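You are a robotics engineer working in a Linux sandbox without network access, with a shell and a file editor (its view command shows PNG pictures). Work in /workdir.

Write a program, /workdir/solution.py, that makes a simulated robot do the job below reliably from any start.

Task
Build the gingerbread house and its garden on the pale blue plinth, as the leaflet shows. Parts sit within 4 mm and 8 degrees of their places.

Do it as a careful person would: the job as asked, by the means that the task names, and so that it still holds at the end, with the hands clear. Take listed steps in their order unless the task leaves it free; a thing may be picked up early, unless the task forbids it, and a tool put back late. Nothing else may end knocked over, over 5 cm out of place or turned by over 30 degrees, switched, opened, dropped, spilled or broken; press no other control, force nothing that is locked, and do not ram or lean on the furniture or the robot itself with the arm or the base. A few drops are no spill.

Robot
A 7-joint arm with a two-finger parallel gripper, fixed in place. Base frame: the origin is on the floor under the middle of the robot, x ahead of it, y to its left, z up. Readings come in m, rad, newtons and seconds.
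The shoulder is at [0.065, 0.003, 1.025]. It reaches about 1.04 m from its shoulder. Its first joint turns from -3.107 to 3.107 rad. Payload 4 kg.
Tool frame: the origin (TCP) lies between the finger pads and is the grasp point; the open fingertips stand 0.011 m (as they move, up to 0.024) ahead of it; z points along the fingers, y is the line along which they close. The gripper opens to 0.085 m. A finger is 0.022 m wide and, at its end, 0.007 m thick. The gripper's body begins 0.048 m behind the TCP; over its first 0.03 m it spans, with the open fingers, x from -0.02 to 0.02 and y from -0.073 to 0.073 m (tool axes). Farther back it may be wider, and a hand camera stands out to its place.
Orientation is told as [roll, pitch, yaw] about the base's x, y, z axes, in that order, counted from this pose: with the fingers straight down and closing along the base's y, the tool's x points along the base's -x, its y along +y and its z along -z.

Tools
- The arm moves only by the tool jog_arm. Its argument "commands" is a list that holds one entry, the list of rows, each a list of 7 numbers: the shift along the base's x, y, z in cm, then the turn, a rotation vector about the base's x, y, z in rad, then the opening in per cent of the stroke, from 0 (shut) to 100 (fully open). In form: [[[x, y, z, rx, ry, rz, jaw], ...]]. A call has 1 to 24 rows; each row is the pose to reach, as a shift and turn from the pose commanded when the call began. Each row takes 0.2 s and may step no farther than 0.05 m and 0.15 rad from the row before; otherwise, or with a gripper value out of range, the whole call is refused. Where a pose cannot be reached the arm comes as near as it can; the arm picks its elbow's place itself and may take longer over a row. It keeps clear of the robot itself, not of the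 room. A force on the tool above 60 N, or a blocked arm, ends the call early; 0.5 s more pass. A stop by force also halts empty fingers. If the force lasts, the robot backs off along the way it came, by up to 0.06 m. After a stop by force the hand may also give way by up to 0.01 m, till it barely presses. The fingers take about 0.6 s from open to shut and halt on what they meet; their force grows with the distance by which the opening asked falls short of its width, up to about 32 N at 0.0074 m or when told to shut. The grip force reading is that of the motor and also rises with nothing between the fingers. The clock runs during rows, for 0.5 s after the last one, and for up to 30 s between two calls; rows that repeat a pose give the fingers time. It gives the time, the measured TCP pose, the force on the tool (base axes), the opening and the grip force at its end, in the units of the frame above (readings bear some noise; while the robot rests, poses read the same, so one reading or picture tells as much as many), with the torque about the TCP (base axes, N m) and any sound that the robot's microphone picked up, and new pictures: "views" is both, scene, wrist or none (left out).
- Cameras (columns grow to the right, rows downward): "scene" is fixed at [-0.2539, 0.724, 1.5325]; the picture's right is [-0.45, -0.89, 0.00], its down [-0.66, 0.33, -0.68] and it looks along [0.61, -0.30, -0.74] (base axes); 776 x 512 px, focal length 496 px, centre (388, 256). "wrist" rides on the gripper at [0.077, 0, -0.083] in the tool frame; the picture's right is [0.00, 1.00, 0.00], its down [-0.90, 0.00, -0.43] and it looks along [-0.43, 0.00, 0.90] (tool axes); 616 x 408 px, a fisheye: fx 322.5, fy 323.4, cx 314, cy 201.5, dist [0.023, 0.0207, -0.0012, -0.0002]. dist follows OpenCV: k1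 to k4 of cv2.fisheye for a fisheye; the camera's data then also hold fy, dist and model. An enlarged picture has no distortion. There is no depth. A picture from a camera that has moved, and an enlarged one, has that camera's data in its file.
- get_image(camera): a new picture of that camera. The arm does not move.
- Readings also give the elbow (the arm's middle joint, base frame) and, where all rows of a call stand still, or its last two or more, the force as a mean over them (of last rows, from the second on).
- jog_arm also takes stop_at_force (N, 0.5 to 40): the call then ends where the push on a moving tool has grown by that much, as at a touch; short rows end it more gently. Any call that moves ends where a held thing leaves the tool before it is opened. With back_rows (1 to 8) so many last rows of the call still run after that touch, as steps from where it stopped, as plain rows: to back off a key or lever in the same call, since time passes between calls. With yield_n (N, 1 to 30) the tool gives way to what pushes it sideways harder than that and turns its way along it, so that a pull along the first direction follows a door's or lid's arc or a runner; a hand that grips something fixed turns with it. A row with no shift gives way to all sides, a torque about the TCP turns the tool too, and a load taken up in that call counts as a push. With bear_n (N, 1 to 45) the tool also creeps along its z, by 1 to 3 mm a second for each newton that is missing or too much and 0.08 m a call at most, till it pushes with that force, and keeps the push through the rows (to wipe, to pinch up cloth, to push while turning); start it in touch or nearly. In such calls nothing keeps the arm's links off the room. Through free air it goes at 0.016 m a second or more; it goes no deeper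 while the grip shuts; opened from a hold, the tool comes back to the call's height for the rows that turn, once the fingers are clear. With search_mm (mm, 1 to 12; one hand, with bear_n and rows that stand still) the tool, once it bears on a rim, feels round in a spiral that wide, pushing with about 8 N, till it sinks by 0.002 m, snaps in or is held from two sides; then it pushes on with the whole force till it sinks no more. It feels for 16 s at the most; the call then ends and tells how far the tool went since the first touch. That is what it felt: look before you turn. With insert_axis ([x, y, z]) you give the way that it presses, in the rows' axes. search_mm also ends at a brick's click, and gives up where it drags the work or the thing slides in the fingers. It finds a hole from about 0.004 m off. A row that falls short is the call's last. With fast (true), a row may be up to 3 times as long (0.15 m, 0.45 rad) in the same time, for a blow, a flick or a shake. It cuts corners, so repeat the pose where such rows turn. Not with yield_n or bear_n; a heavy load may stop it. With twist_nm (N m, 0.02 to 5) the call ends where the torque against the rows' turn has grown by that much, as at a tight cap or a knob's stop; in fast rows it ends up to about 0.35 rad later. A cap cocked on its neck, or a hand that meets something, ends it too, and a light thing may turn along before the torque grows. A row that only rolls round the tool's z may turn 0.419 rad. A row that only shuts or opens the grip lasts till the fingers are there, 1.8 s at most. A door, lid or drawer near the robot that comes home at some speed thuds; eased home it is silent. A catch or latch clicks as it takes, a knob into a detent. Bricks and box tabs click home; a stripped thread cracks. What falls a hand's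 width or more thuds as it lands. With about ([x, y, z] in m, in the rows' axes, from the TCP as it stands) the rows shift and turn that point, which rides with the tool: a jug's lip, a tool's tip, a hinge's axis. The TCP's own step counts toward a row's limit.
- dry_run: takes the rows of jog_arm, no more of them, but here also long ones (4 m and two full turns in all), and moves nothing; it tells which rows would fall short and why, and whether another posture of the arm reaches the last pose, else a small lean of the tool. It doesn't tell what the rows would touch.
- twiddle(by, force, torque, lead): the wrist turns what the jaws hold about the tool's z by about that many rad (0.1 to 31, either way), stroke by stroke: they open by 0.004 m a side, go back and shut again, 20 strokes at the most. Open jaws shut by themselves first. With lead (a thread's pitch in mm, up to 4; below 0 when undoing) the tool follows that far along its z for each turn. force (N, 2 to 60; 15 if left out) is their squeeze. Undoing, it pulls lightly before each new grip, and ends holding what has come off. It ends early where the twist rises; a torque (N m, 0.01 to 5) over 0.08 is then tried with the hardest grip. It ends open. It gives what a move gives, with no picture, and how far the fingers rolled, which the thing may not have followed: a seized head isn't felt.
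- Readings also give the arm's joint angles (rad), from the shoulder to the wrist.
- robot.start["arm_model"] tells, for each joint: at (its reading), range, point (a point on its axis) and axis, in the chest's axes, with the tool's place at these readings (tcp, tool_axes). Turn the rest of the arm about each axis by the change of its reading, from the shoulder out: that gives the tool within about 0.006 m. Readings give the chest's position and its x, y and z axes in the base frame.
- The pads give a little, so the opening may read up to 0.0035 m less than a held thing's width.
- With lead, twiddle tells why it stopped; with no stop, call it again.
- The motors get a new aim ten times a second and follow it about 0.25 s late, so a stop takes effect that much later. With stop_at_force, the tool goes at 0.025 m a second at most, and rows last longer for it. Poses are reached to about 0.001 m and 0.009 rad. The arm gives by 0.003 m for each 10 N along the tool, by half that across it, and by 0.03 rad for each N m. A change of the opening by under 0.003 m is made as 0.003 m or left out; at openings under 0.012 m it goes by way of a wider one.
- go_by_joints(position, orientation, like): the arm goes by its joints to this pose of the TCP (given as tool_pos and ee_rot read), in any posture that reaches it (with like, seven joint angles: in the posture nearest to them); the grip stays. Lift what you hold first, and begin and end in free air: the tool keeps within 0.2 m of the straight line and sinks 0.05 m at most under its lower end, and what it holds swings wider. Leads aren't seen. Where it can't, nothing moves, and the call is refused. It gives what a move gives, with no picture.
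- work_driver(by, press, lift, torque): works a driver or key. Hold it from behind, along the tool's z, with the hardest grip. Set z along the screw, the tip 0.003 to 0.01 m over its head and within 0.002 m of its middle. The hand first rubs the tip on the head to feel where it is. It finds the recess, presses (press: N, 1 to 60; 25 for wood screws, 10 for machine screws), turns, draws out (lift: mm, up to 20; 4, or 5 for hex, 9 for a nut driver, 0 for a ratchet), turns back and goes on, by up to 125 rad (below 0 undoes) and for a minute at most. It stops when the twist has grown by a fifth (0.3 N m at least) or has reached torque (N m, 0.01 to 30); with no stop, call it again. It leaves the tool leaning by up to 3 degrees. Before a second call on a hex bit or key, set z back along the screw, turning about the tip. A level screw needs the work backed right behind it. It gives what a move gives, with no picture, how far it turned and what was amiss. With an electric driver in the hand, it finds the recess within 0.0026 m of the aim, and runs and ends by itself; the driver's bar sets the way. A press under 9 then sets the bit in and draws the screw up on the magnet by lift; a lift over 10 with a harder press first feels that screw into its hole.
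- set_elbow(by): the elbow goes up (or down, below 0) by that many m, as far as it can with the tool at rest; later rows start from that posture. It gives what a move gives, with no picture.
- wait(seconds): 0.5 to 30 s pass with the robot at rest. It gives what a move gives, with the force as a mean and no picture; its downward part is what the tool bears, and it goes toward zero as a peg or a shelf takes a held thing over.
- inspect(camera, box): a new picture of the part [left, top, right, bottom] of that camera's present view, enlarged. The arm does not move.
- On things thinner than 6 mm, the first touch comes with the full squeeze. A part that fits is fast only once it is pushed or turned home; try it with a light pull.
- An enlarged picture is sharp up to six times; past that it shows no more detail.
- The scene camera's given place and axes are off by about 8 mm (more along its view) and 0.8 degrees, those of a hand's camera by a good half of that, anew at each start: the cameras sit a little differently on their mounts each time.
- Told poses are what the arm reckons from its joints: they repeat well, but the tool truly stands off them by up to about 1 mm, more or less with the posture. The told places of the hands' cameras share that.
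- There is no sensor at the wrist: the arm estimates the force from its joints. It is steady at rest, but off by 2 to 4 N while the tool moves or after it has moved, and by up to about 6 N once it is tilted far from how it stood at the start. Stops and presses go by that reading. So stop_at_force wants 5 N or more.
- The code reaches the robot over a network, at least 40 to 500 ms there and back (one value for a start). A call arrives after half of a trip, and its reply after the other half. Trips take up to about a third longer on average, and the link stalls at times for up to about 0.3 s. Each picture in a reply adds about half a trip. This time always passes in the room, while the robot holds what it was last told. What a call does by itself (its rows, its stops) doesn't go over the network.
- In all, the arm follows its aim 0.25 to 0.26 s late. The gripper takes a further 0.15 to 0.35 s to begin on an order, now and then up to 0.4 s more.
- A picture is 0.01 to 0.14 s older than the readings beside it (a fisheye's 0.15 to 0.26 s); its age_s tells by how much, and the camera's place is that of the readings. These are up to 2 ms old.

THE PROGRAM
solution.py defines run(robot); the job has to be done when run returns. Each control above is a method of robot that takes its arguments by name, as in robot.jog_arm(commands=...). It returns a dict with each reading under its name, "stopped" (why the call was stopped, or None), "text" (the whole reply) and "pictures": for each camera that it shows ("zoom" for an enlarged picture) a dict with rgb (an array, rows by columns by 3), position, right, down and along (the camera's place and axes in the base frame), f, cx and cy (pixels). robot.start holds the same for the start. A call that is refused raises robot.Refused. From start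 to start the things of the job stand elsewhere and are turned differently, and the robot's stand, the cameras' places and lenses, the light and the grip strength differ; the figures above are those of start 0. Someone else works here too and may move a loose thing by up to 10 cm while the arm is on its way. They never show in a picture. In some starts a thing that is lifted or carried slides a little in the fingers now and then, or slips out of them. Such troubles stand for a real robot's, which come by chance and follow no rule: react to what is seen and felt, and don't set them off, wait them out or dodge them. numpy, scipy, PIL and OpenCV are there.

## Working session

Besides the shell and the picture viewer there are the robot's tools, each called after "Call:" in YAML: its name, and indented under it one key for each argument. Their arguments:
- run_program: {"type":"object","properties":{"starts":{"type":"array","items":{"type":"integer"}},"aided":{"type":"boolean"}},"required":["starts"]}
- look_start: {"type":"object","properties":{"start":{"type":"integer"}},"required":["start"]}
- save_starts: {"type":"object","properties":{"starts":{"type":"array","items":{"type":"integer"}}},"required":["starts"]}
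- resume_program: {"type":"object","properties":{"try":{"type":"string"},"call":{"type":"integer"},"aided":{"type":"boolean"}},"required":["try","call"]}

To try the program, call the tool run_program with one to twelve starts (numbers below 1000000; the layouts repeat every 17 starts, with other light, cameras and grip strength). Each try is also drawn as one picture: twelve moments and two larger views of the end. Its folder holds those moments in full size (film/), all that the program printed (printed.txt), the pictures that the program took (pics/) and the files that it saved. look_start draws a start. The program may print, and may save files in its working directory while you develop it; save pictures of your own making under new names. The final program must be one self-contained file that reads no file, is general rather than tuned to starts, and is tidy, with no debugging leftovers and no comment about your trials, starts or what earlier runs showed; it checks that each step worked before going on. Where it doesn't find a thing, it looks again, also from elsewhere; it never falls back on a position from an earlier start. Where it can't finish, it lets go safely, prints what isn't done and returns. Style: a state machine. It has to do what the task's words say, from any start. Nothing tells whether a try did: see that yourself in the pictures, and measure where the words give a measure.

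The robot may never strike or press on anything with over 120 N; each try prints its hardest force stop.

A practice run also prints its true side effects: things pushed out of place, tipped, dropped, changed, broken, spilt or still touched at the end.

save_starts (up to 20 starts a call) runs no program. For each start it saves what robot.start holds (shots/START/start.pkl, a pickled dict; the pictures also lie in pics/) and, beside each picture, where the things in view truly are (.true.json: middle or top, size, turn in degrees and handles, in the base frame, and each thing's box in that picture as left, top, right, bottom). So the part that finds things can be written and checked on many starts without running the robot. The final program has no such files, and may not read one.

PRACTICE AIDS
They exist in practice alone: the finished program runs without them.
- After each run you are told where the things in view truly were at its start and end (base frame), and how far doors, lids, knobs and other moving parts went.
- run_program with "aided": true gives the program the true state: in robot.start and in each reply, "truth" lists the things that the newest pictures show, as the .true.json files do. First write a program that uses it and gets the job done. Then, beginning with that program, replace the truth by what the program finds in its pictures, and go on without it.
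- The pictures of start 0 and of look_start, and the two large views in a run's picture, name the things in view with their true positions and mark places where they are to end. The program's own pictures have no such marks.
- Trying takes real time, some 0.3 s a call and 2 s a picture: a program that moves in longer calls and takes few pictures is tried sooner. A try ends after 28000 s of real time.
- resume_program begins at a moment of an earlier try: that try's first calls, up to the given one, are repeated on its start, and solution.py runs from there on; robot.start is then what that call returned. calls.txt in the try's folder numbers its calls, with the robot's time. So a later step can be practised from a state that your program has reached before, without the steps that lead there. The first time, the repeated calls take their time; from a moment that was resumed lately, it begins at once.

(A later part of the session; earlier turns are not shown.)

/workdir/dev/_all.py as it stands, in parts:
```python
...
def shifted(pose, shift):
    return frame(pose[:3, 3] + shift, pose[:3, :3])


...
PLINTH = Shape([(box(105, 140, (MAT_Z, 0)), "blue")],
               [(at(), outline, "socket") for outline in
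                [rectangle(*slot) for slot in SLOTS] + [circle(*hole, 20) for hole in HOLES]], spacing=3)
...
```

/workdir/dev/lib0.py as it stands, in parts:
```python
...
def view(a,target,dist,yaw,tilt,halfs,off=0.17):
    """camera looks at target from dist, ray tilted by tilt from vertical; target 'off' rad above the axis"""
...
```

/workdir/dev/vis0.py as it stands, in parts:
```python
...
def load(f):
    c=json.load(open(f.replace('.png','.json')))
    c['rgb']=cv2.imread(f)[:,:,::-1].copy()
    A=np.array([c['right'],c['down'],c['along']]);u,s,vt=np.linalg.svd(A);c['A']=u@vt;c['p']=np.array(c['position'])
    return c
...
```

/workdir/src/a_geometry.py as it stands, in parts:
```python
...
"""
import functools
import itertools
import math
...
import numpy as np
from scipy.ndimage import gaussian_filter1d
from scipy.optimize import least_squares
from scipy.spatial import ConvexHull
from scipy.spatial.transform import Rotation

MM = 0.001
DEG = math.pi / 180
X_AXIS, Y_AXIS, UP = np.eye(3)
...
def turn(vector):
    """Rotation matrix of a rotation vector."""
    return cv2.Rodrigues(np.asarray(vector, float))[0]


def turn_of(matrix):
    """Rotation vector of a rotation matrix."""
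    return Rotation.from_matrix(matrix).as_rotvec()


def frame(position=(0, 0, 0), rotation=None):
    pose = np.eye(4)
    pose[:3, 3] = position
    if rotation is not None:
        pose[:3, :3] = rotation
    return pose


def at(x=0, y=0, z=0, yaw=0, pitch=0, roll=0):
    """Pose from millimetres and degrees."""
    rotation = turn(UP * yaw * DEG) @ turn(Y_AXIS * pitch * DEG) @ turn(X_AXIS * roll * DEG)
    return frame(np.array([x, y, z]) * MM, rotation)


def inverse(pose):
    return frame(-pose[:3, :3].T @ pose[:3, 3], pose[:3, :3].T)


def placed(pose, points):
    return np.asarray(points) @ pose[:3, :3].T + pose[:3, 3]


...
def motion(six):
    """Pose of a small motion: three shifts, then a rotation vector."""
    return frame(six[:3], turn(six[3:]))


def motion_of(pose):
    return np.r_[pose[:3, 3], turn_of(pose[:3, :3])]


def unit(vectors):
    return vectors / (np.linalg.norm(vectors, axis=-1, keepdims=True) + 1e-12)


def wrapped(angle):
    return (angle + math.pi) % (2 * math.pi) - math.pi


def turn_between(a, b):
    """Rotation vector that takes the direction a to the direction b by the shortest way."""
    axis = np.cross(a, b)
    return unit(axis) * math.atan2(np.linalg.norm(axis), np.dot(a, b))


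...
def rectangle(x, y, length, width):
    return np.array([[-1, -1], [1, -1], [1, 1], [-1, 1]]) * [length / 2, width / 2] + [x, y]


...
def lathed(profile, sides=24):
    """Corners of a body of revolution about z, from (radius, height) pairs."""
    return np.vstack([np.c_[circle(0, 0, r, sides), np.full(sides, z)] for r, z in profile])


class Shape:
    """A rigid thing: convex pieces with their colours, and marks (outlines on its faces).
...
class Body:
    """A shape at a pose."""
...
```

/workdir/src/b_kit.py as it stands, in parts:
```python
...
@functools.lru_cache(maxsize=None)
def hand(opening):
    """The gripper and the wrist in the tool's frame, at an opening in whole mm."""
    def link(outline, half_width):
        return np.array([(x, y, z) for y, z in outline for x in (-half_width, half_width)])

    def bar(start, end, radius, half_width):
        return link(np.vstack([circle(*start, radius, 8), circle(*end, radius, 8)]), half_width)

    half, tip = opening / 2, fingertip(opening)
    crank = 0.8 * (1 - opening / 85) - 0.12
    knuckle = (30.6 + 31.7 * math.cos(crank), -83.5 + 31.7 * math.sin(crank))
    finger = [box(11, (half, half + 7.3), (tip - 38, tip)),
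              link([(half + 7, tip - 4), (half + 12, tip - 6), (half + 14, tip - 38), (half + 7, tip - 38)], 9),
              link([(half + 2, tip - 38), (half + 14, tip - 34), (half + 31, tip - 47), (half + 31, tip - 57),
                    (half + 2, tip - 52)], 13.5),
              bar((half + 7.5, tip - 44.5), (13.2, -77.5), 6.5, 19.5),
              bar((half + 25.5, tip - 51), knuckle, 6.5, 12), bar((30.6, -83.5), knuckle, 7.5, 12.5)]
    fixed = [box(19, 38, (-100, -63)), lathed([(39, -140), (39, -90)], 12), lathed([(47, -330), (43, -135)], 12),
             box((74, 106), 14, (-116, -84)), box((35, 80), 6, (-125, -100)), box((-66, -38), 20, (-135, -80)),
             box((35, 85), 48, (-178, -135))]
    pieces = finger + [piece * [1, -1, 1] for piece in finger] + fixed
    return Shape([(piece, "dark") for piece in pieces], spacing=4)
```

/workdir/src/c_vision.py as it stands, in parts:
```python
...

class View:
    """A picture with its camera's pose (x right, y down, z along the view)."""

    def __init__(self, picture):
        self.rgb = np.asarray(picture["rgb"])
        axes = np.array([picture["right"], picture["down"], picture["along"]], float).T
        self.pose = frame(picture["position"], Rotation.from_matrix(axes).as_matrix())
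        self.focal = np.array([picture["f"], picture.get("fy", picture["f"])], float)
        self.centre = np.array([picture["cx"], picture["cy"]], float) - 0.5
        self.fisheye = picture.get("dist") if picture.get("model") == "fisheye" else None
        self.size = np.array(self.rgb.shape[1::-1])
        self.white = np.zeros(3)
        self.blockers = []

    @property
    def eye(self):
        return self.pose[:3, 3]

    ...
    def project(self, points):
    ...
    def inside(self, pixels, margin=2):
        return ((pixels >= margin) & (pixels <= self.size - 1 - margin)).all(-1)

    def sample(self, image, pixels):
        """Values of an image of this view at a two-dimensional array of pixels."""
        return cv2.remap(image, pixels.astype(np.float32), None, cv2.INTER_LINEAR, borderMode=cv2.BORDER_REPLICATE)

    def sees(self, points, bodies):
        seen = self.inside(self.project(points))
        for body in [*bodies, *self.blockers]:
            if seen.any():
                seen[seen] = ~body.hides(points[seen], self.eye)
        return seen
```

```bash
cd /workdir; cat >> src/c_vision.py <<'E'

    def likeness(self, colour):
        """For each pixel, from 0 to 1, how well it matches a colour of the palette."""
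        if colour not in self.matches:
            self.matches[colour] = colour_match(self.logs - self.white, colour)
        return self.matches[colour]

    def flattened(self, image, plane, xs, ys):
        """An image of this view redrawn on a grid in the x-y plane of a pose, and which cells lie in the picture."""
        grid = np.stack([*np.meshgrid(xs, ys), np.zeros((len(ys), len(xs)))], -1)
        pixels = self.project(placed(plane, grid))
        return self.sample(image, pixels), self.inside(pixels)


class Trace:
    """How strongly a picture shows an edge at each distance from where a body's edges are expected."""

    def __init__(self, view, body, others, reach):
        points, tangents, first, second, outward, lengths, colours = body.shape.edges
        rays = unit(placed(inverse(body.pose), view.eye) - points)
        facing = np.c_[(first * rays).sum(1), (second * rays).sum(1)]
        bend = (first * second).sum(1)
        rim, mark = (facing[:, 0] > 0) != (facing[:, 1] > 0), bend > 0.9999
        keep = rim | (facing.min(1) > 0.25) & (mark | (bend < 0.85))
        keep[keep] = view.sees(placed(body.pose, points[keep]), [body, *others])
        across = np.cross(tangents, rays)
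        lengths = lengths * np.linalg.norm(across, axis=1)
        across = unit(across) * np.sign((across * outward).sum(1))[:, None]
        inset = body.shape.rounding * np.where(rim[:, None], 1.414 * outward - across, 0.414 * outward)
        self.view, self.points = view, (points - inset * ~mark[:, None])[keep]
        self.weights = (lengths * np.where(rim, 1.0, np.where(mark, 0.7, 0.3)))[keep]
        if not keep.any():
            return
        world = placed(body.pose, self.points)
        self.pixels = view.project(world)
        along, aside = (view.project(placed(body.pose, self.points + 0.1 * MM * way[keep])) - self.pixels
                        for way in (tangents, across))
        self.normals = unit(along)[:, ::-1] * [-1, 1]
        self.normals *= np.sign((self.normals * aside).sum(1))[:, None]
        self.scale = view.focal[0] / np.linalg.norm(world.mean(0) - view.eye)
        self.span = int(np.clip(reach * self.scale, 4, 90)) + 3
        lines = self.pixels[:, None] + self.normals[:, None] * np.arange(-self.span, self.span + 1)[:, None]
        taps = [lines + along[:, None] * k for k in (-6, 0, 6)]
        slope = gaussian_filter1d(sum(view.sample(view.logs, tap) for tap in taps) / 3, 0.9, axis=1, order=1)
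        self.contrast = np.linalg.norm(slope, axis=2) * view.inside(lines)
        self.response = self.contrast ** 2 / (self.contrast ** 2 + 0.04 ** 2)
        bounding = np.where(rim | mark, colours[:len(keep)], "")[keep]
        for colour in set(bounding) & set(PALETTE):
            rows, gap = bounding == colour, max(2, round(0.5 * MM * self.scale))
            match = np.pad(view.sample(view.likeness(colour), lines[rows]), ((0, 0), (gap, gap)), "edge")
            self.response[rows] *= 0.25 + 0.75 * match[:, :-2 * gap] * (1 - 0.6 * match[:, 2 * gap:])

    def offsets(self, pose):
        """How many pixels each edge sample lies outward of where it was traced, with the body at this pose."""
        return ((self.view.project(placed(pose, self.points)) - self.pixels) * self.normals).sum(1)

    def peaks(self, offsets):
        """Offset and strength of the edge that lies nearest to each of these offsets."""
        cells, rows = np.arange(1 - self.span, self.span), np.arange(len(offsets))
        before, here, after = self.contrast[:, :-2], self.contrast[:, 1:-1], self.contrast[:, 2:]
        slack = 1.0 + 0.3 * MM * self.scale
        merit = (self.response[:, 1:-1] * ((here >= before) & (here > after))
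                 * np.exp(-0.5 * ((cells - offsets[:, None]) / slack) ** 2))
        best = merit.argmax(1)
        before, here, after = before[rows, best], here[rows, best], after[rows, best]
        return cells[best] + 0.5 * (after - before) / np.maximum(2 * here - before - after, 1e-6), merit[rows, best]


Fit = collections.namedtuple("Fit", "pose quality seen doubt")


def spread(x, y, z, roll, pitch, yaw):
    """Standard deviations of a pose, from millimetres and degrees."""
    return np.r_[np.array([x, y, z]) * MM, np.array([roll, pitch, yaw]) * DEG]


def fit(body, views, prior, others=(), pivot=None):
    """Fits a body's edges to pictures.

    The body may have moved, along and about the axes of `pivot`, by the standard deviations `prior`.  The result
    holds the pose, the share of the edges that were found, their length and the standard deviations that remain.
    """
    pivot = body.pose if pivot is None else pivot
    local, rng = inverse(pivot) @ body.pose, np.random.default_rng(0)
    lever = np.linalg.norm(placed(local, body.shape.corners), axis=1).max()
    change, width = np.zeros(6), 1.0

    def pose_at(amounts):
        return pivot @ motion(amounts * prior) @ local

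    for stage in range(3):
        reach = 3 * width * (prior[:3].max() + lever * prior[3:].max())
        traces = [Trace(view, Body(body.shape, pose_at(change)), others, reach) for view in views]
        traces = [trace for trace in traces if len(trace.points) > 3]
        if not traces:
            return Fit(body.pose, 0.0, 0.0, prior)
        rates = [np.column_stack([trace.offsets(pose_at(change + step)) for step in np.eye(6) * 0.01]) / 0.01
                 for trace in traces]
        if stage < 2:
            change = change + best_shift(traces, rates, change, width, rng)
        width *= 0.3
    for _ in range(5):
        information, pull, found = np.eye(6), -change, 0.0
        for trace, rate in zip(traces, rates):
            offsets = trace.offsets(pose_at(change))
            peaks, strength = trace.peaks(offsets)
            weights = trace.weights / (10 * MM) * strength ** 2 / (0.4 ** 2 + (0.15 * MM * trace.scale) ** 2)
            information += rate.T @ (rate * weights[:, None])
            pull = pull + rate.T @ (weights * (peaks - offsets))
            found += trace.weights @ strength
        change = change + np.linalg.solve(information, pull)
    seen = sum(trace.weights.sum() for trace in traces)
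    return Fit(pose_at(change), found / seen, seen, prior * np.sqrt(np.diag(np.linalg.inv(information))))


def best_shift(traces, rates, change, width, rng):
    """The further change of pose that lays the edges best on the traces, by sampling ever more narrowly."""
    total = sum(trace.weights.sum() for trace in traces)
    best, covariance = np.zeros(6), np.eye(6) * (1.4 * width) ** 2
    for count in (1500, 600, 400, 300, 300, 200, 200):
        trials = np.vstack([best, rng.multivariate_normal(best, covariance, count)])
        scores = -0.5 * ((change + trials) ** 2).sum(1) / 80
        for trace, rate in zip(traces, rates):
            offsets = trials @ rate.T
            response = gaussian_filter1d(trace.response, max(0.7, 0.12 * np.median(offsets.std(0))), axis=1)
            response[:, [0, -1]] = 0
            cells = np.clip(np.rint(offsets).astype(int) + trace.span, 0, 2 * trace.span)
            scores += response[np.arange(len(rate)), cells] @ trace.weights / total
        elite = trials[np.argsort(-scores)[:25]]
        best, covariance = elite[0], 0.8 * np.cov(elite.T) + 0.12 * covariance
    return best


def find_plinth(view, shoulder):
    """The kit's frame as a whole picture suggests it, and how well the plinth's pattern matches there."""
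    cell, half = 5 * MM, 42
    pattern = np.zeros((8 * half + 1,) * 2, np.float32)
    for outline, value in [(rectangle(0, 0, 210, 280), 1)] + [(mark[1], 0) for mark in PLINTH.marks]:
        cv2.fillConvexPoly(pattern, np.rint(outline * MM / cell * 4 + 4 * half).astype(np.int32), value)
    pattern = cv2.resize(pattern, (2 * half + 1,) * 2, interpolation=cv2.INTER_AREA)
    rim = cv2.dilate(pattern, np.ones((9, 9), np.uint8))
    colours = view.rgb.astype(np.float32)
    blueness = np.minimum(colours[..., 2] - 0.6 * colours[..., 0], colours[..., 0] - 20)
    steps, best = np.arange(-1.0, 1.0, cell), (-1.0, None)
    planes = [frame(shoulder - UP * depth) for depth in np.arange(0.16, 0.42, 0.03)]
    maps = [view.flattened(blueness, plane, steps, steps) for plane in planes]
    for yaw in range(0, 360, 5):
        rotate = cv2.getRotationMatrix2D((half, half), -yaw, 1)
        template, mask = (cv2.warpAffine(image, rotate, pattern.shape) for image in (pattern, rim))
        template = mask * (template - (template * mask).sum() / mask.sum())
        for plane, (image, valid) in zip(planes, maps):
            scores = cv2.matchTemplate(image * valid, template, cv2.TM_CCORR) / np.abs(template).sum()
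            _, score, _, (column, row) = cv2.minMaxLoc(scores)
            if score > best[0]:
                best = score, plane @ frame([steps[column + half], steps[row + half], 0], turn(UP * yaw * DEG))
    return best[1], best[0]
E
python - <<'E'
import re
s=open('/workdir/src/c_vision.py').read()
s=s.replace("        self.blockers = []\n","        self.blockers, self.matches = [], {}\n")
s=s.replace("class View:",'''PALETTE = {}


def colour_match(logs, colour):
    return None


class View:''',1)
open('/workdir/src/c_vision.py','w').write(s)
s=open('/workdir/src/a_geometry.py').read()
s=s.replace("import functools\n","import collections\nimport functools\n")
open('/workdir/src/a_geometry.py','w').write(s)
E
cat > dev/t8.py <<'E'
from ld import *
import time
ims=[];K={}
for s in range(17):
    st=pickle.load(open(f'/workdir/shots/{s}/start.pkl','rb'))
    T=json.load(open(f'/workdir/shots/{s}/pics/000_scene.true.json'))['things']
    g=[t for t in T if t['name']=='door gable'][0]
    kit=frame([*g['centre'][:2],0.743],turn(UP*(g['yaw']+90)*DEG))@at(-55,-235)
    v=View(st['pictures']['scene']);t=time.time()
    p,sc=find_plinth(v,np.array([.06,0,1.025]));t1=time.time()
    f=fit(Body(PLINTH,p),[v],spread(8,8,15,.8,.8,3))
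    e=lambda p:np.round(motion_of(inverse(kit)@p)/spread(1,1,1,1,1,1),1)
    print(s,round(sc,1),e(p),e(f.pose),round(f.quality,2),round(t1-t,1),round(time.time()-t1,1))
    K[s]=(kit,f.pose)
pickle.dump(K,open('kits.pkl','wb'))
E
cd dev; python t8.py
```

```text
0 30.3 [-5.8 51.2 62.   0.   0.   0. ] [-0.2 52.6 62.1  0.9 -0.8  1.2] 0.56 0.7 0.1
1 30.1 [-12.9 -12.5   2.    0.    0.    0. ] [-8.1 -1.9 -6.7  0.1  0.3 -0. ] 0.81 0.7 0.1
2 30.4 [-48.9  50.4  92.    0.    0.    0. ] [-46.1  47.8  86.2   1.5  -1.3   1.4] 0.49 0.7 0.1
3 27.9 [-1.6 55.4 62.   0.   0.   0. ] [ 2.8 50.7 60.   1.4 -0.7  0.3] 0.52 0.7 0.0
4 28.5 [-29.9  39.8  62.    0.    0.    0. ] [-23.5  39.6  56.2  -0.3   0.4   0.6] 0.56 0.7 0.1
5 28.7 [-30.  65.  62.   0.   0.   0.] [-19.1  53.   45.3   0.4  -0.2   0.8] 0.52 0.7 0.1
6 26.8 [-15.7  -1.2  32.    0.    0.    0. ] [-8.2 23.4  2.5  0.3  0.1  0.6] 0.76 0.7 0.1
7 30.0 [-31.3  32.8  62.    0.    0.    0. ] [-19.6  30.3  53.7  -1.1   0.    0.4] 0.58 0.7 0.1
8 33.2 [-41.9  78.7  62.    0.    0.    0. ] [-34.8  76.8  58.5   1.6  -0.5   0.8] 0.6 0.7 0.1
9 29.5 [-19.2  51.9  62.    0.    0.    0. ] [-21.7  60.1  75.    1.9  -0.4   1. ] 0.51 0.7 0.1
10 31.0 [-23.5  26.4  32.    0.    0.    0. ] [-0.2 -2.5 -1.6  0.3 -0.3 -0.4] 0.82 0.7 0.1
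11 27.2 [-36.9  48.3  62.    0.    0.    0. ] [-21.1  40.4  47.4  -0.1  -0.5  -0.7] 0.58 0.7 0.1
12 28.4 [-35.  50.  32.   0.   0.   0.] [-12.4  28.3  12.   -0.1   0.3   0.2] 0.63 0.7 0.1
13 29.2 [-16.4 -30.2  62.    0.    0.    0. ] [-15.2 -32.2  63.2   0.4  -0.2   0.5] 0.61 0.7 0.1
14 27.1 [-25.  35.  62.   0.   0.   5.] [-17.6  33.4  55.5  -0.2  -0.    1.1] 0.57 0.7 0.1
15 31.6 [ -5.1 -18.9   2.    0.    0.    0. ] [-19.9   0.5 -14.3  -0.3   0.2   1. ] 0.79 0.7 0.0
16 31.3 [-26.3  43.4  32.    0.    0.    0. ] [-19.8  42.   31.1   0.9   0.3   0.6] 0.59 0.7 0.1
```

```bash
cd /workdir; python - <<'E'
s=open('/workdir/src/c_vision.py').read()
s=s.replace('''    return best[1], best[0]
''','''    ray = unit(best[1][:3, 3] - view.eye)
    fits = [fit(Body(PLINTH, shifted(best[1], ray * depth)), [view], spread(6, 6, 12, 0.7, 0.7, 2))
            for depth in np.arange(-0.06, 0.2, 0.025)]
    return max(fits, key=lambda result: result.quality)
''').replace('''"""The kit's frame as a whole picture suggests it, and how well the plinth's pattern matches there."""''','''"""The best fit of the plinth anywhere in a picture, starting from its pattern of pale blue and dark slots."""''')
open('/workdir/src/c_vision.py','w').write(s)
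s=open('/workdir/dev/t8.py').read()
s=s.replace("p,sc=find_plinth(v,np.array([.06,0,1.025]));t1","f=find_plinth(v,np.array([.06,0,1.025]));p=f.pose;sc=f.quality;t1").replace("spread(8,8,15,.8,.8,3)","spread(3,3,6,.8,.8,1)")
open('/workdir/dev/t8.py','w').write(s)
E
cd dev; python t8.py | cut -d']' -f2-
```

```text
 [10.6  3.   8.6 -1.  -0.2  0.6] 0.82 1.2 0.0
 [-8.2 -2.3 -6.4  0.   0.2 -0.1] 0.84 1.2 0.0
 [-21.1   5.8  20.6  -0.3   0.5  -0.1] 0.87 1.2 0.0
 [11.6 -8.5 -6.  -0.8 -0.6 -0.4] 0.86 1.2 0.0
 [-0.8  2.2 -4.2  0.1  0.6  0.7] 0.87 1.2 0.0
 [ 0.2  4.7 -8.9  0.4 -0.   0.8] 0.86 1.3 0.0
 [  1.4  39.8 -18.1   2.2  -0.1   0.8] 0.8 1.3 0.0
 [  5.9 -12.3   6.7  -1.   -0.4   0.4] 0.91 1.3 0.0
 [-7.9 26.5 -0.5  0.7  0.2  0.4] 0.85 1.3 0.0
 [  5.1 -19.4 -25.6  -1.1   0.7   0.2] 0.84 1.3 0.0
 [ 0.3 -3.1 -2.2  0.2 -0.4 -0.5] 0.88 1.3 0.0
 [ 4.  -1.1  1.1  0.1 -0.9 -0.6] 0.89 1.4 0.1
 [  7.3  -6.5 -16.1   0.1   0.    0.4] 0.82 1.3 0.0
 [ 4.4  3.4 14.7  0.2 -0.2  0.3] 0.93 1.3 0.0
 [ 4.1 -9.9  0.5 -0.4 -0.1  0.9] 0.9 1.3 0.0
 [-19.9   0.2 -14.   -0.3   0.4   1. ] 0.8 1.3 0.0
 [-1.9  1.3 -7.2  0.2  0.2  0.3] 0.89 1.4 0.1
```

```bash
cd /workdir; df -h . | tail -1; python - <<'E'
s=open('/workdir/src/b_kit.py').read()
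s=s.replace('''def hand(opening):
    """The gripper and the wrist in the tool's frame, at an opening in whole mm."""''','''def hand(opening, with_wrist=True):
    """The fingers, and the rest of the hand if asked for, in the tool's frame, at an opening in whole mm."""''')
s=s.replace("for piece in finger] + fixed\n","for piece in finger] + (fixed if with_wrist else [])\n")
open('/workdir/src/b_kit.py','w').write(s)
E
cat > src/e_arm.py <<'E'


# ---------------------------------------------------------------------------------------------------- the arm

DOWN = np.diag([-1.0, 1.0, -1.0])
UPPER_ARM, FOREARM, WRIST = 0.4208, 0.3144, 0.3095
STROKE = 85.0
ARM_LINKS = [Shape([(lathed([(60, -60), (60, length / MM + 60)], 8), "white")]) for length in (UPPER_ARM, FOREARM)]


class Stopped(Exception):
    """A move ended before its goal."""


class Arm:
    """Moves the tool and keeps its commanded pose (`aim`) beside the latest readings."""

    def __init__(self, robot):
        self.robot = robot
        model = robot.start["arm_model"]
        self.ranges = np.array(model["range"])
        self.shoulder = np.array(robot.start["chest position"]) + [*model["point"][0][:2], model["point"][1][2]]
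        self._read(robot.start)
        self.aim, self.opening = self.pose, STROKE

    def _read(self, reply):
        self.pose = frame(reply["tool_pos"], Rotation.from_euler("xyz", reply["ee_rot"]).as_matrix() @ DOWN)
        self.joints, self.elbow = np.array(reply["joint angles"]), np.array(reply["elbow"])
        self.force = np.array(reply["contact_force"])
        self.width, self.squeeze = reply["gripper_width"] / MM, reply["grip_force"]
        if reply["stopped"]:
            self.aim = self.pose
            raise Stopped(reply["stopped"])

    def joints_for(self, pose):
        """Joint angles that reach a pose with the elbow at its highest."""
        reach = pose[:3, 3] - WRIST * pose[:3, 2] - self.shoulder
        bend = math.acos(np.clip((reach @ reach - UPPER_ARM ** 2 - FOREARM ** 2) / (2 * UPPER_ARM * FOREARM), -1, 1))
        heading = math.atan2(reach[1], reach[0])
        lift = (math.atan2(math.hypot(*reach[:2]), reach[2])
                - math.atan2(FOREARM * math.sin(bend), UPPER_ARM + FOREARM * math.cos(bend)))
        rest = (turn(UP * heading) @ turn(Y_AXIS * (lift + bend))).T @ pose[:3, :3]
        return np.array([heading, lift, 0, bend, -math.atan2(rest[1, 2], rest[0, 2]),
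                         math.acos(np.clip(rest[2, 2], -1, 1)), wrapped(math.pi - math.atan2(rest[2, 1], -rest[2, 0]))])

    def slack(self, pose):
        """How far, in rad, the joints stay from their limits and the wrist from being straight, at a pose."""
        joints = self.joints_for(pose)
        return min((joints - self.ranges[:, 0]).min(), (self.ranges[:, 1] - joints).min(), joints[3] - 0.2,
                   joints[5] - 0.15)

    def course(self, start, goal):
        """Poses on the straight line to a goal, turning the way round that the joints allow."""
        first, last = self.joints_for(start), self.joints_for(goal)
        count = 1 + int(max(np.linalg.norm(goal[:3, 3] - start[:3, 3]) / 0.02, np.abs(last - first).max() / 0.15))
        poses = []
        for share in np.linspace(0, 1, count + 1)[1:]:
            j = first + share * (last - first)
            rotation = (Rotation.from_euler("ZY", [j[0], j[1] + j[3]])
                        * Rotation.from_euler("ZYZ", [-j[4], j[5], math.pi - j[6]]))
            poses.append(frame(start[:3, 3] + share * (goal[:3, 3] - start[:3, 3]), rotation.as_matrix()))
        return poses

    def links(self):
        """The upper arm and the forearm where they now are."""
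        ends = [self.shoulder, self.elbow, placed(self.pose, -WRIST * UP)]
        return [Body(link, frame(start, turn(turn_between(UP, end - start))))
                for link, start, end in zip(ARM_LINKS, ends, ends[1:])]

    def _jog(self, poses, **options):
        rows = [[*(pose[:3, 3] - self.aim[:3, 3]) * 100, *turn_of(pose[:3, :3] @ self.aim[:3, :3].T),
                 100 * self.opening / STROKE] for pose in poses]
        self._read(self.robot.jog_arm(commands=[np.array(rows).tolist()], **options))
        self.aim = poses[-1]

    def follow(self, poses, speed=0.18, **options):
        """Goes through the poses, starting and stopping softly; tells whether the tool got to the last one."""
        poses = [self.aim, *poses]
        rows_to = np.cumsum([0] + [max(np.linalg.norm(b[:3, 3] - a[:3, 3]) / (0.2 * speed),
                                       np.linalg.norm(turn_of(b[:3, :3] @ a[:3, :3].T)) / 0.11, 1e-6)
                                   for a, b in zip(poses, poses[1:])])
        positions = interp1d(rows_to, [pose[:3, 3] for pose in poses], axis=0)
        rotations = Slerp(rows_to, Rotation.from_matrix([pose[:3, :3] for pose in poses]))
        stops = np.linspace(0, rows_to[-1], math.ceil(rows_to[-1] / 20) + 1)
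        for begin, end in zip(stops, stops[1:]):
            steps = np.r_[0.35, 0.7, np.ones(max(0, math.ceil(end - begin - 2.1))), 0.7, 0.35]
            marks = np.minimum(begin + np.cumsum(steps) / steps.sum() * (end - begin), rows_to[-1])
            self._jog([frame(positions(mark), rotations(mark).as_matrix()) for mark in marks], **options)
            miss = motion_of(inverse(self.aim) @ self.pose)
            if np.linalg.norm(miss[:3]) > 3 * MM or np.linalg.norm(miss[3:]) > 0.025:
                self.aim = self.pose
                return False
        return True

    def move(self, *poses, speed=0.12, **options):
        """Goes through the poses in straight lines."""
        if not self.follow(poses, speed, **options) and not self.follow(poses[-1:], speed / 2, **options):
            raise Stopped("the arm fell short of its goal")

    def travel(self, goal):
        """Goes a long way through free air, and keeps the elbow up."""
        for _ in range(4):
            arrived = self.follow(self.course(self.aim, goal))
            if abs(self.joints[2]) > 0.25 or not arrived:
                self._read(self.robot.set_elbow(by=0.4))
            if arrived:
                return
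        self.swing(goal)

    def swing(self, goal):
        """Goes by the joints, into the posture with the elbow at its highest."""
        angles = Rotation.from_matrix(goal[:3, :3] @ DOWN).as_euler("xyz")
        self._read(self.robot.go_by_joints(position=goal[:3, 3].tolist(), orientation=angles.tolist(),
                                           like=self.joints_for(goal).tolist()))
        self.aim = goal

    def grip(self, opening):
        """Drives the fingers to an opening in mm."""
        self.opening = opening
        self._jog([self.aim])


class Cameras:
    """Takes pictures and corrects them for how each camera truly sits and renders colours."""

    def __init__(self, robot, arm):
        self.robot, self.arm = robot, arm
        self.lenses = {name: View(picture) for name, picture in robot.start["pictures"].items()}
        self.mount = inverse(arm.pose) @ self.lenses["wrist"].pose
        self.errors = {name: np.eye(4) for name in self.lenses}
        self.whites = {name: np.zeros(3) for name in self.lenses}

    def _view(self, camera, picture):
        view, opening = View(picture), round(self.arm.width)
        view.pose, view.white = view.pose @ self.errors[camera], self.whites[camera]
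        view.blockers = [Body(hand(opening, camera == "scene"), self.arm.pose)]
        view.blockers += self.arm.links() if camera == "scene" else []
        return view

    def whole(self, camera):
        return self._view(camera, self.robot.get_image(camera=camera)["pictures"][camera])

    def close_up(self, camera, points, least=70):
        """An enlarged picture that holds the points, or the whole picture if they lie outside it."""
        lens = self.lenses[camera]
        if camera == "wrist":
            lens.pose = self.arm.pose @ self.mount
        pixels = lens.project(placed(lens.pose @ inverse(lens.pose @ self.errors[camera]), points))
        low, high = np.maximum(pixels.min(0), 0), np.minimum(pixels.max(0), lens.size)
        if (high - low).min() <= 0:
            return self.whole(camera)
        half = np.minimum(max((high - low).max() * 0.55, least / 2), lens.size / 2)
        middle = np.clip((low + high) / 2, half, lens.size - half)
        corners = [int(value) for value in (*middle - half, *middle + half)]
        return self._view(camera, self.robot.inspect(camera=camera, box=corners)["pictures"]["zoom"])

    def tool_for(self, target, distance, heading, tilt, above=0.15):
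        """The tool's pose from which the wrist camera sees a target `above` rad over the middle of its picture.

        It looks from a distance, toward a heading and tilted from straight down by an angle.
        """
        level = turn(UP * heading)
        sight = level @ [math.sin(tilt), 0, -math.cos(tilt)]
        rotation = level @ turn(Y_AXIS * (above - tilt)) @ np.array([[0, 1, 0], [1, 0, 0], [0, 0, -1.0]])
        return frame(target - distance * sight, rotation) @ inverse(self.mount)
E
python - <<'E'
s=open('/workdir/src/a_geometry.py').read()
s=s.replace("from scipy.ndimage","from scipy.interpolate import interp1d\nfrom scipy.ndimage").replace("import Rotation","import Rotation, Slerp")
open('/workdir/src/a_geometry.py','w').write(s)
E
cd dev; cat > t9.py <<'E'
from ld import *
class R: start=pickle.load(open('/workdir/shots/12/start.pkl','rb'))
a=Arm(R);c=Cameras(R,a)
print(c.mount.round(4))
T=c.tool_for(np.array([.5,.1,.743]),.25,0,0.444+0,0)
print(T.round(3), a.joints_for(T))
print(a.joints_for(a.pose),a.joints)
E
python t9.py
```

```text
/dev/vda        252G  1.5G   80G   2% /
[[ 0.0003 -0.9018 -0.4321  0.077 ]
 [ 1.      0.0002  0.0003  0.0005]
 [-0.0002 -0.4321  0.9018 -0.0833]
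 [ 0.      0.      0.      1.    ]]
[[-1.     0.    -0.003  0.469]
 [ 0.     1.    -0.     0.099]
 [ 0.003 -0.    -1.     0.885]
 [ 0.     0.     0.     1.   ]] [ 0.23793002  0.45779702  0.          1.83349707 -0.00063803  0.8530954   2.90377818]
[ 0.12089863  0.40071397  0.          1.61025815 -0.          1.13062053  3.02069403] [-0.492  0.595 -0.99   1.588  0.518  1.243  2.553]
```

```bash
cd /workdir; sed -i 's/turn(Y_AXIS \* (above - tilt))/turn(-Y_AXIS * (tilt + above))/; s/heading, tilt, above=0.15/heading, tilt, above=0.2/' src/e_arm.py
cat >> src/c_vision.py <<'E'


def calibrate(tools, views, plinths, mount):
    """The wrist camera's error on its mount and the plinth's pose that agree best with the plinth's fits."""
    points = box(105, 140, (0, 0)) * MM
    seen = [placed(inverse(view.pose) @ plinth, points) for view, plinth in zip(views, plinths)]
    level = frame(plinths[0][:3, 3], turn(UP * math.atan2(plinths[0][1, 0], plinths[0][0, 0])))
    prior = np.r_[spread(5, 5, 7, 0.6, 0.6, 0.6), spread(50, 50, 50, 0.1, 0.1, 10)]

    def misses(amounts):
        error, change = (motion(six) for six in (amounts * prior).reshape(2, 6))
        gaps = [placed(tool @ mount @ error, corners) - placed(level @ change, points)
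                for tool, corners in zip(tools, seen)]
        return np.r_[np.ravel(gaps) / (0.7 * MM), amounts]

    result = least_squares(misses, np.zeros(12), loss="soft_l1", f_scale=2.0)
    error, change = (motion(six) for six in (result.x * prior).reshape(2, 6))
    return error, level @ change, 0.7 * MM * np.sqrt(np.mean(result.fun[:-12] ** 2))
E
cat > dev/x_survey.py <<'E'

import pickle,time
def run(robot):
    arm=Arm(robot); cam=Cameras(robot,arm); LOG={'views':[]}
    def keep(tag,v):
        LOG['views'].append(dict(tag=tag,pose=v.pose,focal=v.focal,centre=v.centre,fisheye=v.fisheye,tool=arm.pose,width=arm.width,elbow=arm.elbow,png=cv2.imencode('.png',v.rgb)[1])); return v
    kit=find_plinth(cam.lenses['scene'],arm.shoulder).pose
    def radial(p): return math.atan2(*(p-arm.shoulder)[1::-1])
    h=radial(arm.pose[:3,3])
    t=time.time()
    arm.swing(frame(arm.shoulder+[.42*math.cos(h),.42*math.sin(h),.02],turn(UP*(h+1.2))@DOWN))
    print('swing',round(time.time()-t,1),arm.joints,(motion_of(inverse(arm.aim)@arm.pose)*1000).round(1))
    tools,views,pl=[],[],[]
    for k,(hd,tilt) in enumerate([(90,.1),(70,.7),(180,.25),(-90,.1),(-70,.7)]):
        c=kit[:3,3]; g=cam.tool_for(c,.27,radial(c)+hd*DEG,tilt)
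        arm.travel(g); arm.grip(85)
        v=keep('cal',cam.whole('wrist'))
        f=find_plinth(v,arm.shoulder) if k==0 else fit(Body(PLINTH,kit),[v],spread(6,6,6,1,1,1))
        f=fit(Body(PLINTH,f.pose),[v],spread(2,2,2,.7,.7,.7))
        if k==0: kit=f.pose
        print(round(arm.slack(g),2),round(arm.joints[2],2),round(f.quality,2),(motion_of(inverse(arm.aim)@arm.pose)*1000).round(1),end='|')
        tools.append(v.pose@inverse(cam.mount));views.append(v);pl.append(f.pose)
    err,kit,res=calibrate(tools,views,pl,cam.mount)
    print('\nerr',(motion_of(err)*1000).round(1),'kit',motion_of(kit).round(4),'res',round(res*1000,2))
    LOG.update(err=err,kit=kit); cam.errors['wrist']=err
    for X,Y in [(0,-310),(0,330)]:
        c=placed(kit,np.array([X,Y,-17])*MM)
        for side in (-1,1):
            opts=[(abs(hd-80)/100+abs(tl-.3),cam.tool_for(c,.34,radial(c)+side*hd*DEG,tl)) for hd in (30,50,80,110) for tl in (.3,.5,.7)]
            g=min([o for o in opts if arm.slack(o[1])>.15],key=lambda o:o[0])[1]
            arm.travel(g); arm.grip(85); keep('sur',cam.whole('wrist'))
        Yo=-Y*.9
        keep('scene',cam.close_up('scene',placed(kit@at(0,Yo),box(190,200,(-23,0))*MM)))
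    keep('scene',cam.close_up('scene',placed(kit,PLINTH.corners)))
    pickle.dump(LOG,open('log.pkl','wb'))
E
cat src/[a-y]_*.py dev/x_survey.py > solution.py
```

```text
(no output)
```

Call:
run_program:
  starts: [0,1]

```text
start 0: the program ran to its end; ended at 84 s after 41 calls; force stops 0; side effects: none; picture: runs/012_start0/film.png
truly, at the start (base frame, m): candy stick middle [0.064, 0.629, 0.76], turned -45.0 degrees; window gable middle [0.315, 0.675, 0.781], turned -45.0 degrees; side wall middle [0.226, 0.764, 0.762], turned -45.0 degrees; side wall middle [0.195, 0.732, 0.762], turned -45.0 degrees; chocolate chimney middle [0.649, 0.088, 0.742], turned -58.0 degrees; door gable middle [0.283, 0.643, 0.781], turned -45.0 degrees; dark tree half middle [0.156, 0.707, 0.76], turned -45.0 degrees; dark tree half middle [0.216, 0.647, 0.76], turned -45.0 degrees; biscuit door middle [0.276, 0.587, 0.755], turned -45.0 degrees; gingerbread figure middle [0.244, 0.555, 0.763], turned -45.0 degrees; wafer fence middle [0.124, 0.675, 0.749], turned -45.0 degrees; wafer fence middle [0.184, 0.615, 0.749], turned -45.0 degrees; light tree half middle [0.467, 0.212, 0.759], turned -45.0 degrees; roof panel middle [0.615, 0.356, 0.736], turned 113.0 degrees; gumdrop middle [0.004, 0.57, 0.729], turned -45.0 degrees; light tree half middle [0.527, 0.152, 0.759], turned -45.0 degrees
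truly, at the end (base frame, m): candy stick middle [0.064, 0.629, 0.76], turned -45.0 degrees; window gable middle [0.315, 0.675, 0.781], turned -45.0 degrees; side wall middle [0.226, 0.764, 0.762], turned -45.0 degrees; side wall middle [0.195, 0.732, 0.762], turned -45.0 degrees; chocolate chimney middle [0.649, 0.088, 0.742], turned -58.0 degrees; door gable middle [0.283, 0.643, 0.781], turned -45.0 degrees; dark tree half middle [0.156, 0.707, 0.76], turned -45.0 degrees; dark tree half middle [0.216, 0.647, 0.76], turned -45.0 degrees; biscuit door middle [0.276, 0.587, 0.755], turned -45.0 degrees; gingerbread figure middle [0.244, 0.555, 0.763], turned -45.0 degrees; wafer fence middle [0.124, 0.675, 0.749], turned -45.0 degrees; wafer fence middle [0.184, 0.615, 0.749], turned -45.0 degrees; light tree half middle [0.467, 0.212, 0.759], turned -45.0 degrees; roof panel middle [0.615, 0.356, 0.736], turned 113.0 degrees; gumdrop middle [0.004, 0.57, 0.729], turned -45.0 degrees; light tree half middle [0.527, 0.152, 0.759], turned -45.0 degrees
swing 3.0 [-0.037  0.276  0.051  1.538 -0.012  1.328 -1.923] [-0.1 -0.4 -0.5  2.   2.  -2.3]
0.78 -0.19 0.83 [-0.4  0.3  0.  -1.1  2.6  2. ]|0.94 -0.22 0.82 [-0.5 -0.  -0.1  1.5  0.6  0.2]|0.86 -0.34 0.82 [ 0.2  0.2  0.   1.2 -2.4  0.9]|0.83 -0.05 0.82 [ 0.1  0.2  0.1  1.2 -0.4 -0.3]|0.93 0.16 0.8 [-0.2  0.2 -0.5  1.7 -2.4  0.7]|
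err [ 0.6 -1.5  1.2  9.  -4.8 -2.1] kit [ 4.103e-01  4.379e-01  7.430e-01 -7.000e-04 -3.000e-04  7.829e-01] res 0.3

start 1: the program ran to its end; ended at 83 s after 39 calls; force stops 0; side effects: none; picture: runs/012_start1/film.png
truly, at the start (base frame, m): candy stick middle [0.064, 0.629, 0.76], turned -45.0 degrees; window gable middle [0.315, 0.675, 0.781], turned -45.0 degrees; side wall middle [0.226, 0.764, 0.762], turned -45.0 degrees; side wall middle [0.194, 0.732, 0.762], turned -45.0 degrees; chocolate chimney middle [0.677, 0.149, 0.745], turned 77.0 degrees; door gable middle [0.283, 0.643, 0.781], turned -45.0 degrees; dark tree half middle [0.156, 0.707, 0.76], turned -45.0 degrees; dark tree half middle [0.216, 0.647, 0.76], turned -45.0 degrees; biscuit door middle [0.276, 0.587, 0.755], turned -45.0 degrees; gingerbread figure middle [0.244, 0.555, 0.763], turned -45.0 degrees; wafer fence middle [0.124, 0.675, 0.749], turned -45.0 degrees; wafer fence middle [0.184, 0.615, 0.749], turned -45.0 degrees; light tree half middle [0.467, 0.212, 0.759], turned -45.0 degrees; roof panel middle [0.594, 0.325, 0.736], turned -45.0 degrees; gumdrop middle [0.025, 0.728, 0.734], turned 155.0 degrees; light tree half middle [0.527, 0.152, 0.759], turned -45.0 degrees
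truly, at the end (base frame, m): candy stick middle [0.064, 0.629, 0.76], turned -45.0 degrees; window gable middle [0.315, 0.675, 0.781], turned -45.0 degrees; side wall middle [0.226, 0.764, 0.762], turned -45.0 degrees; side wall middle [0.194, 0.732, 0.762], turned -45.0 degrees; chocolate chimney middle [0.677, 0.149, 0.745], turned 77.0 degrees; door gable middle [0.283, 0.643, 0.781], turned -45.0 degrees; dark tree half middle [0.156, 0.707, 0.76], turned -45.0 degrees; dark tree half middle [0.216, 0.647, 0.76], turned -45.0 degrees; biscuit door middle [0.276, 0.587, 0.755], turned -45.0 degrees; gingerbread figure middle [0.244, 0.555, 0.763], turned -45.0 degrees; wafer fence middle [0.124, 0.675, 0.749], turned -45.0 degrees; wafer fence middle [0.184, 0.615, 0.749], turned -45.0 degrees; light tree half middle [0.467, 0.212, 0.759], turned -45.0 degrees; roof panel middle [0.594, 0.325, 0.736], turned -45.0 degrees; gumdrop middle [0.025, 0.728, 0.734], turned 155.0 degrees; light tree half middle [0.527, 0.152, 0.759], turned -45.0 degrees
swing 2.6 [ 1.262  0.272  0.009  1.543 -0.002  1.323 -1.934] [ 0.2  0.8  0.4  3.  -0.  -2.4]
0.87 0.09 0.9 [-0.3  0.2  0.3 -1.6 -0.8  4.9]|0.93 -0.1 0.87 [ 0.3 -0.3 -0.5 -4.1  0.2 -2.4]|0.86 -0.21 0.87 [-0.1  0.4  0.1  1.1 -0.8  1.1]|0.82 -0.34 0.88 [-0.1 -0.1  0.4  0.7 -0.8  2.8]|0.94 -0.16 0.87 [ 0.2 -0.5 -0.1 -5.6  0.2  0.8]|
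err [ 0.4 -1.1  3.9 -8.9 -7.8  0.8] kit [ 4.101e-01  4.380e-01  7.432e-01  2.000e-04 -6.000e-04  7.823e-01] res 0.19
```

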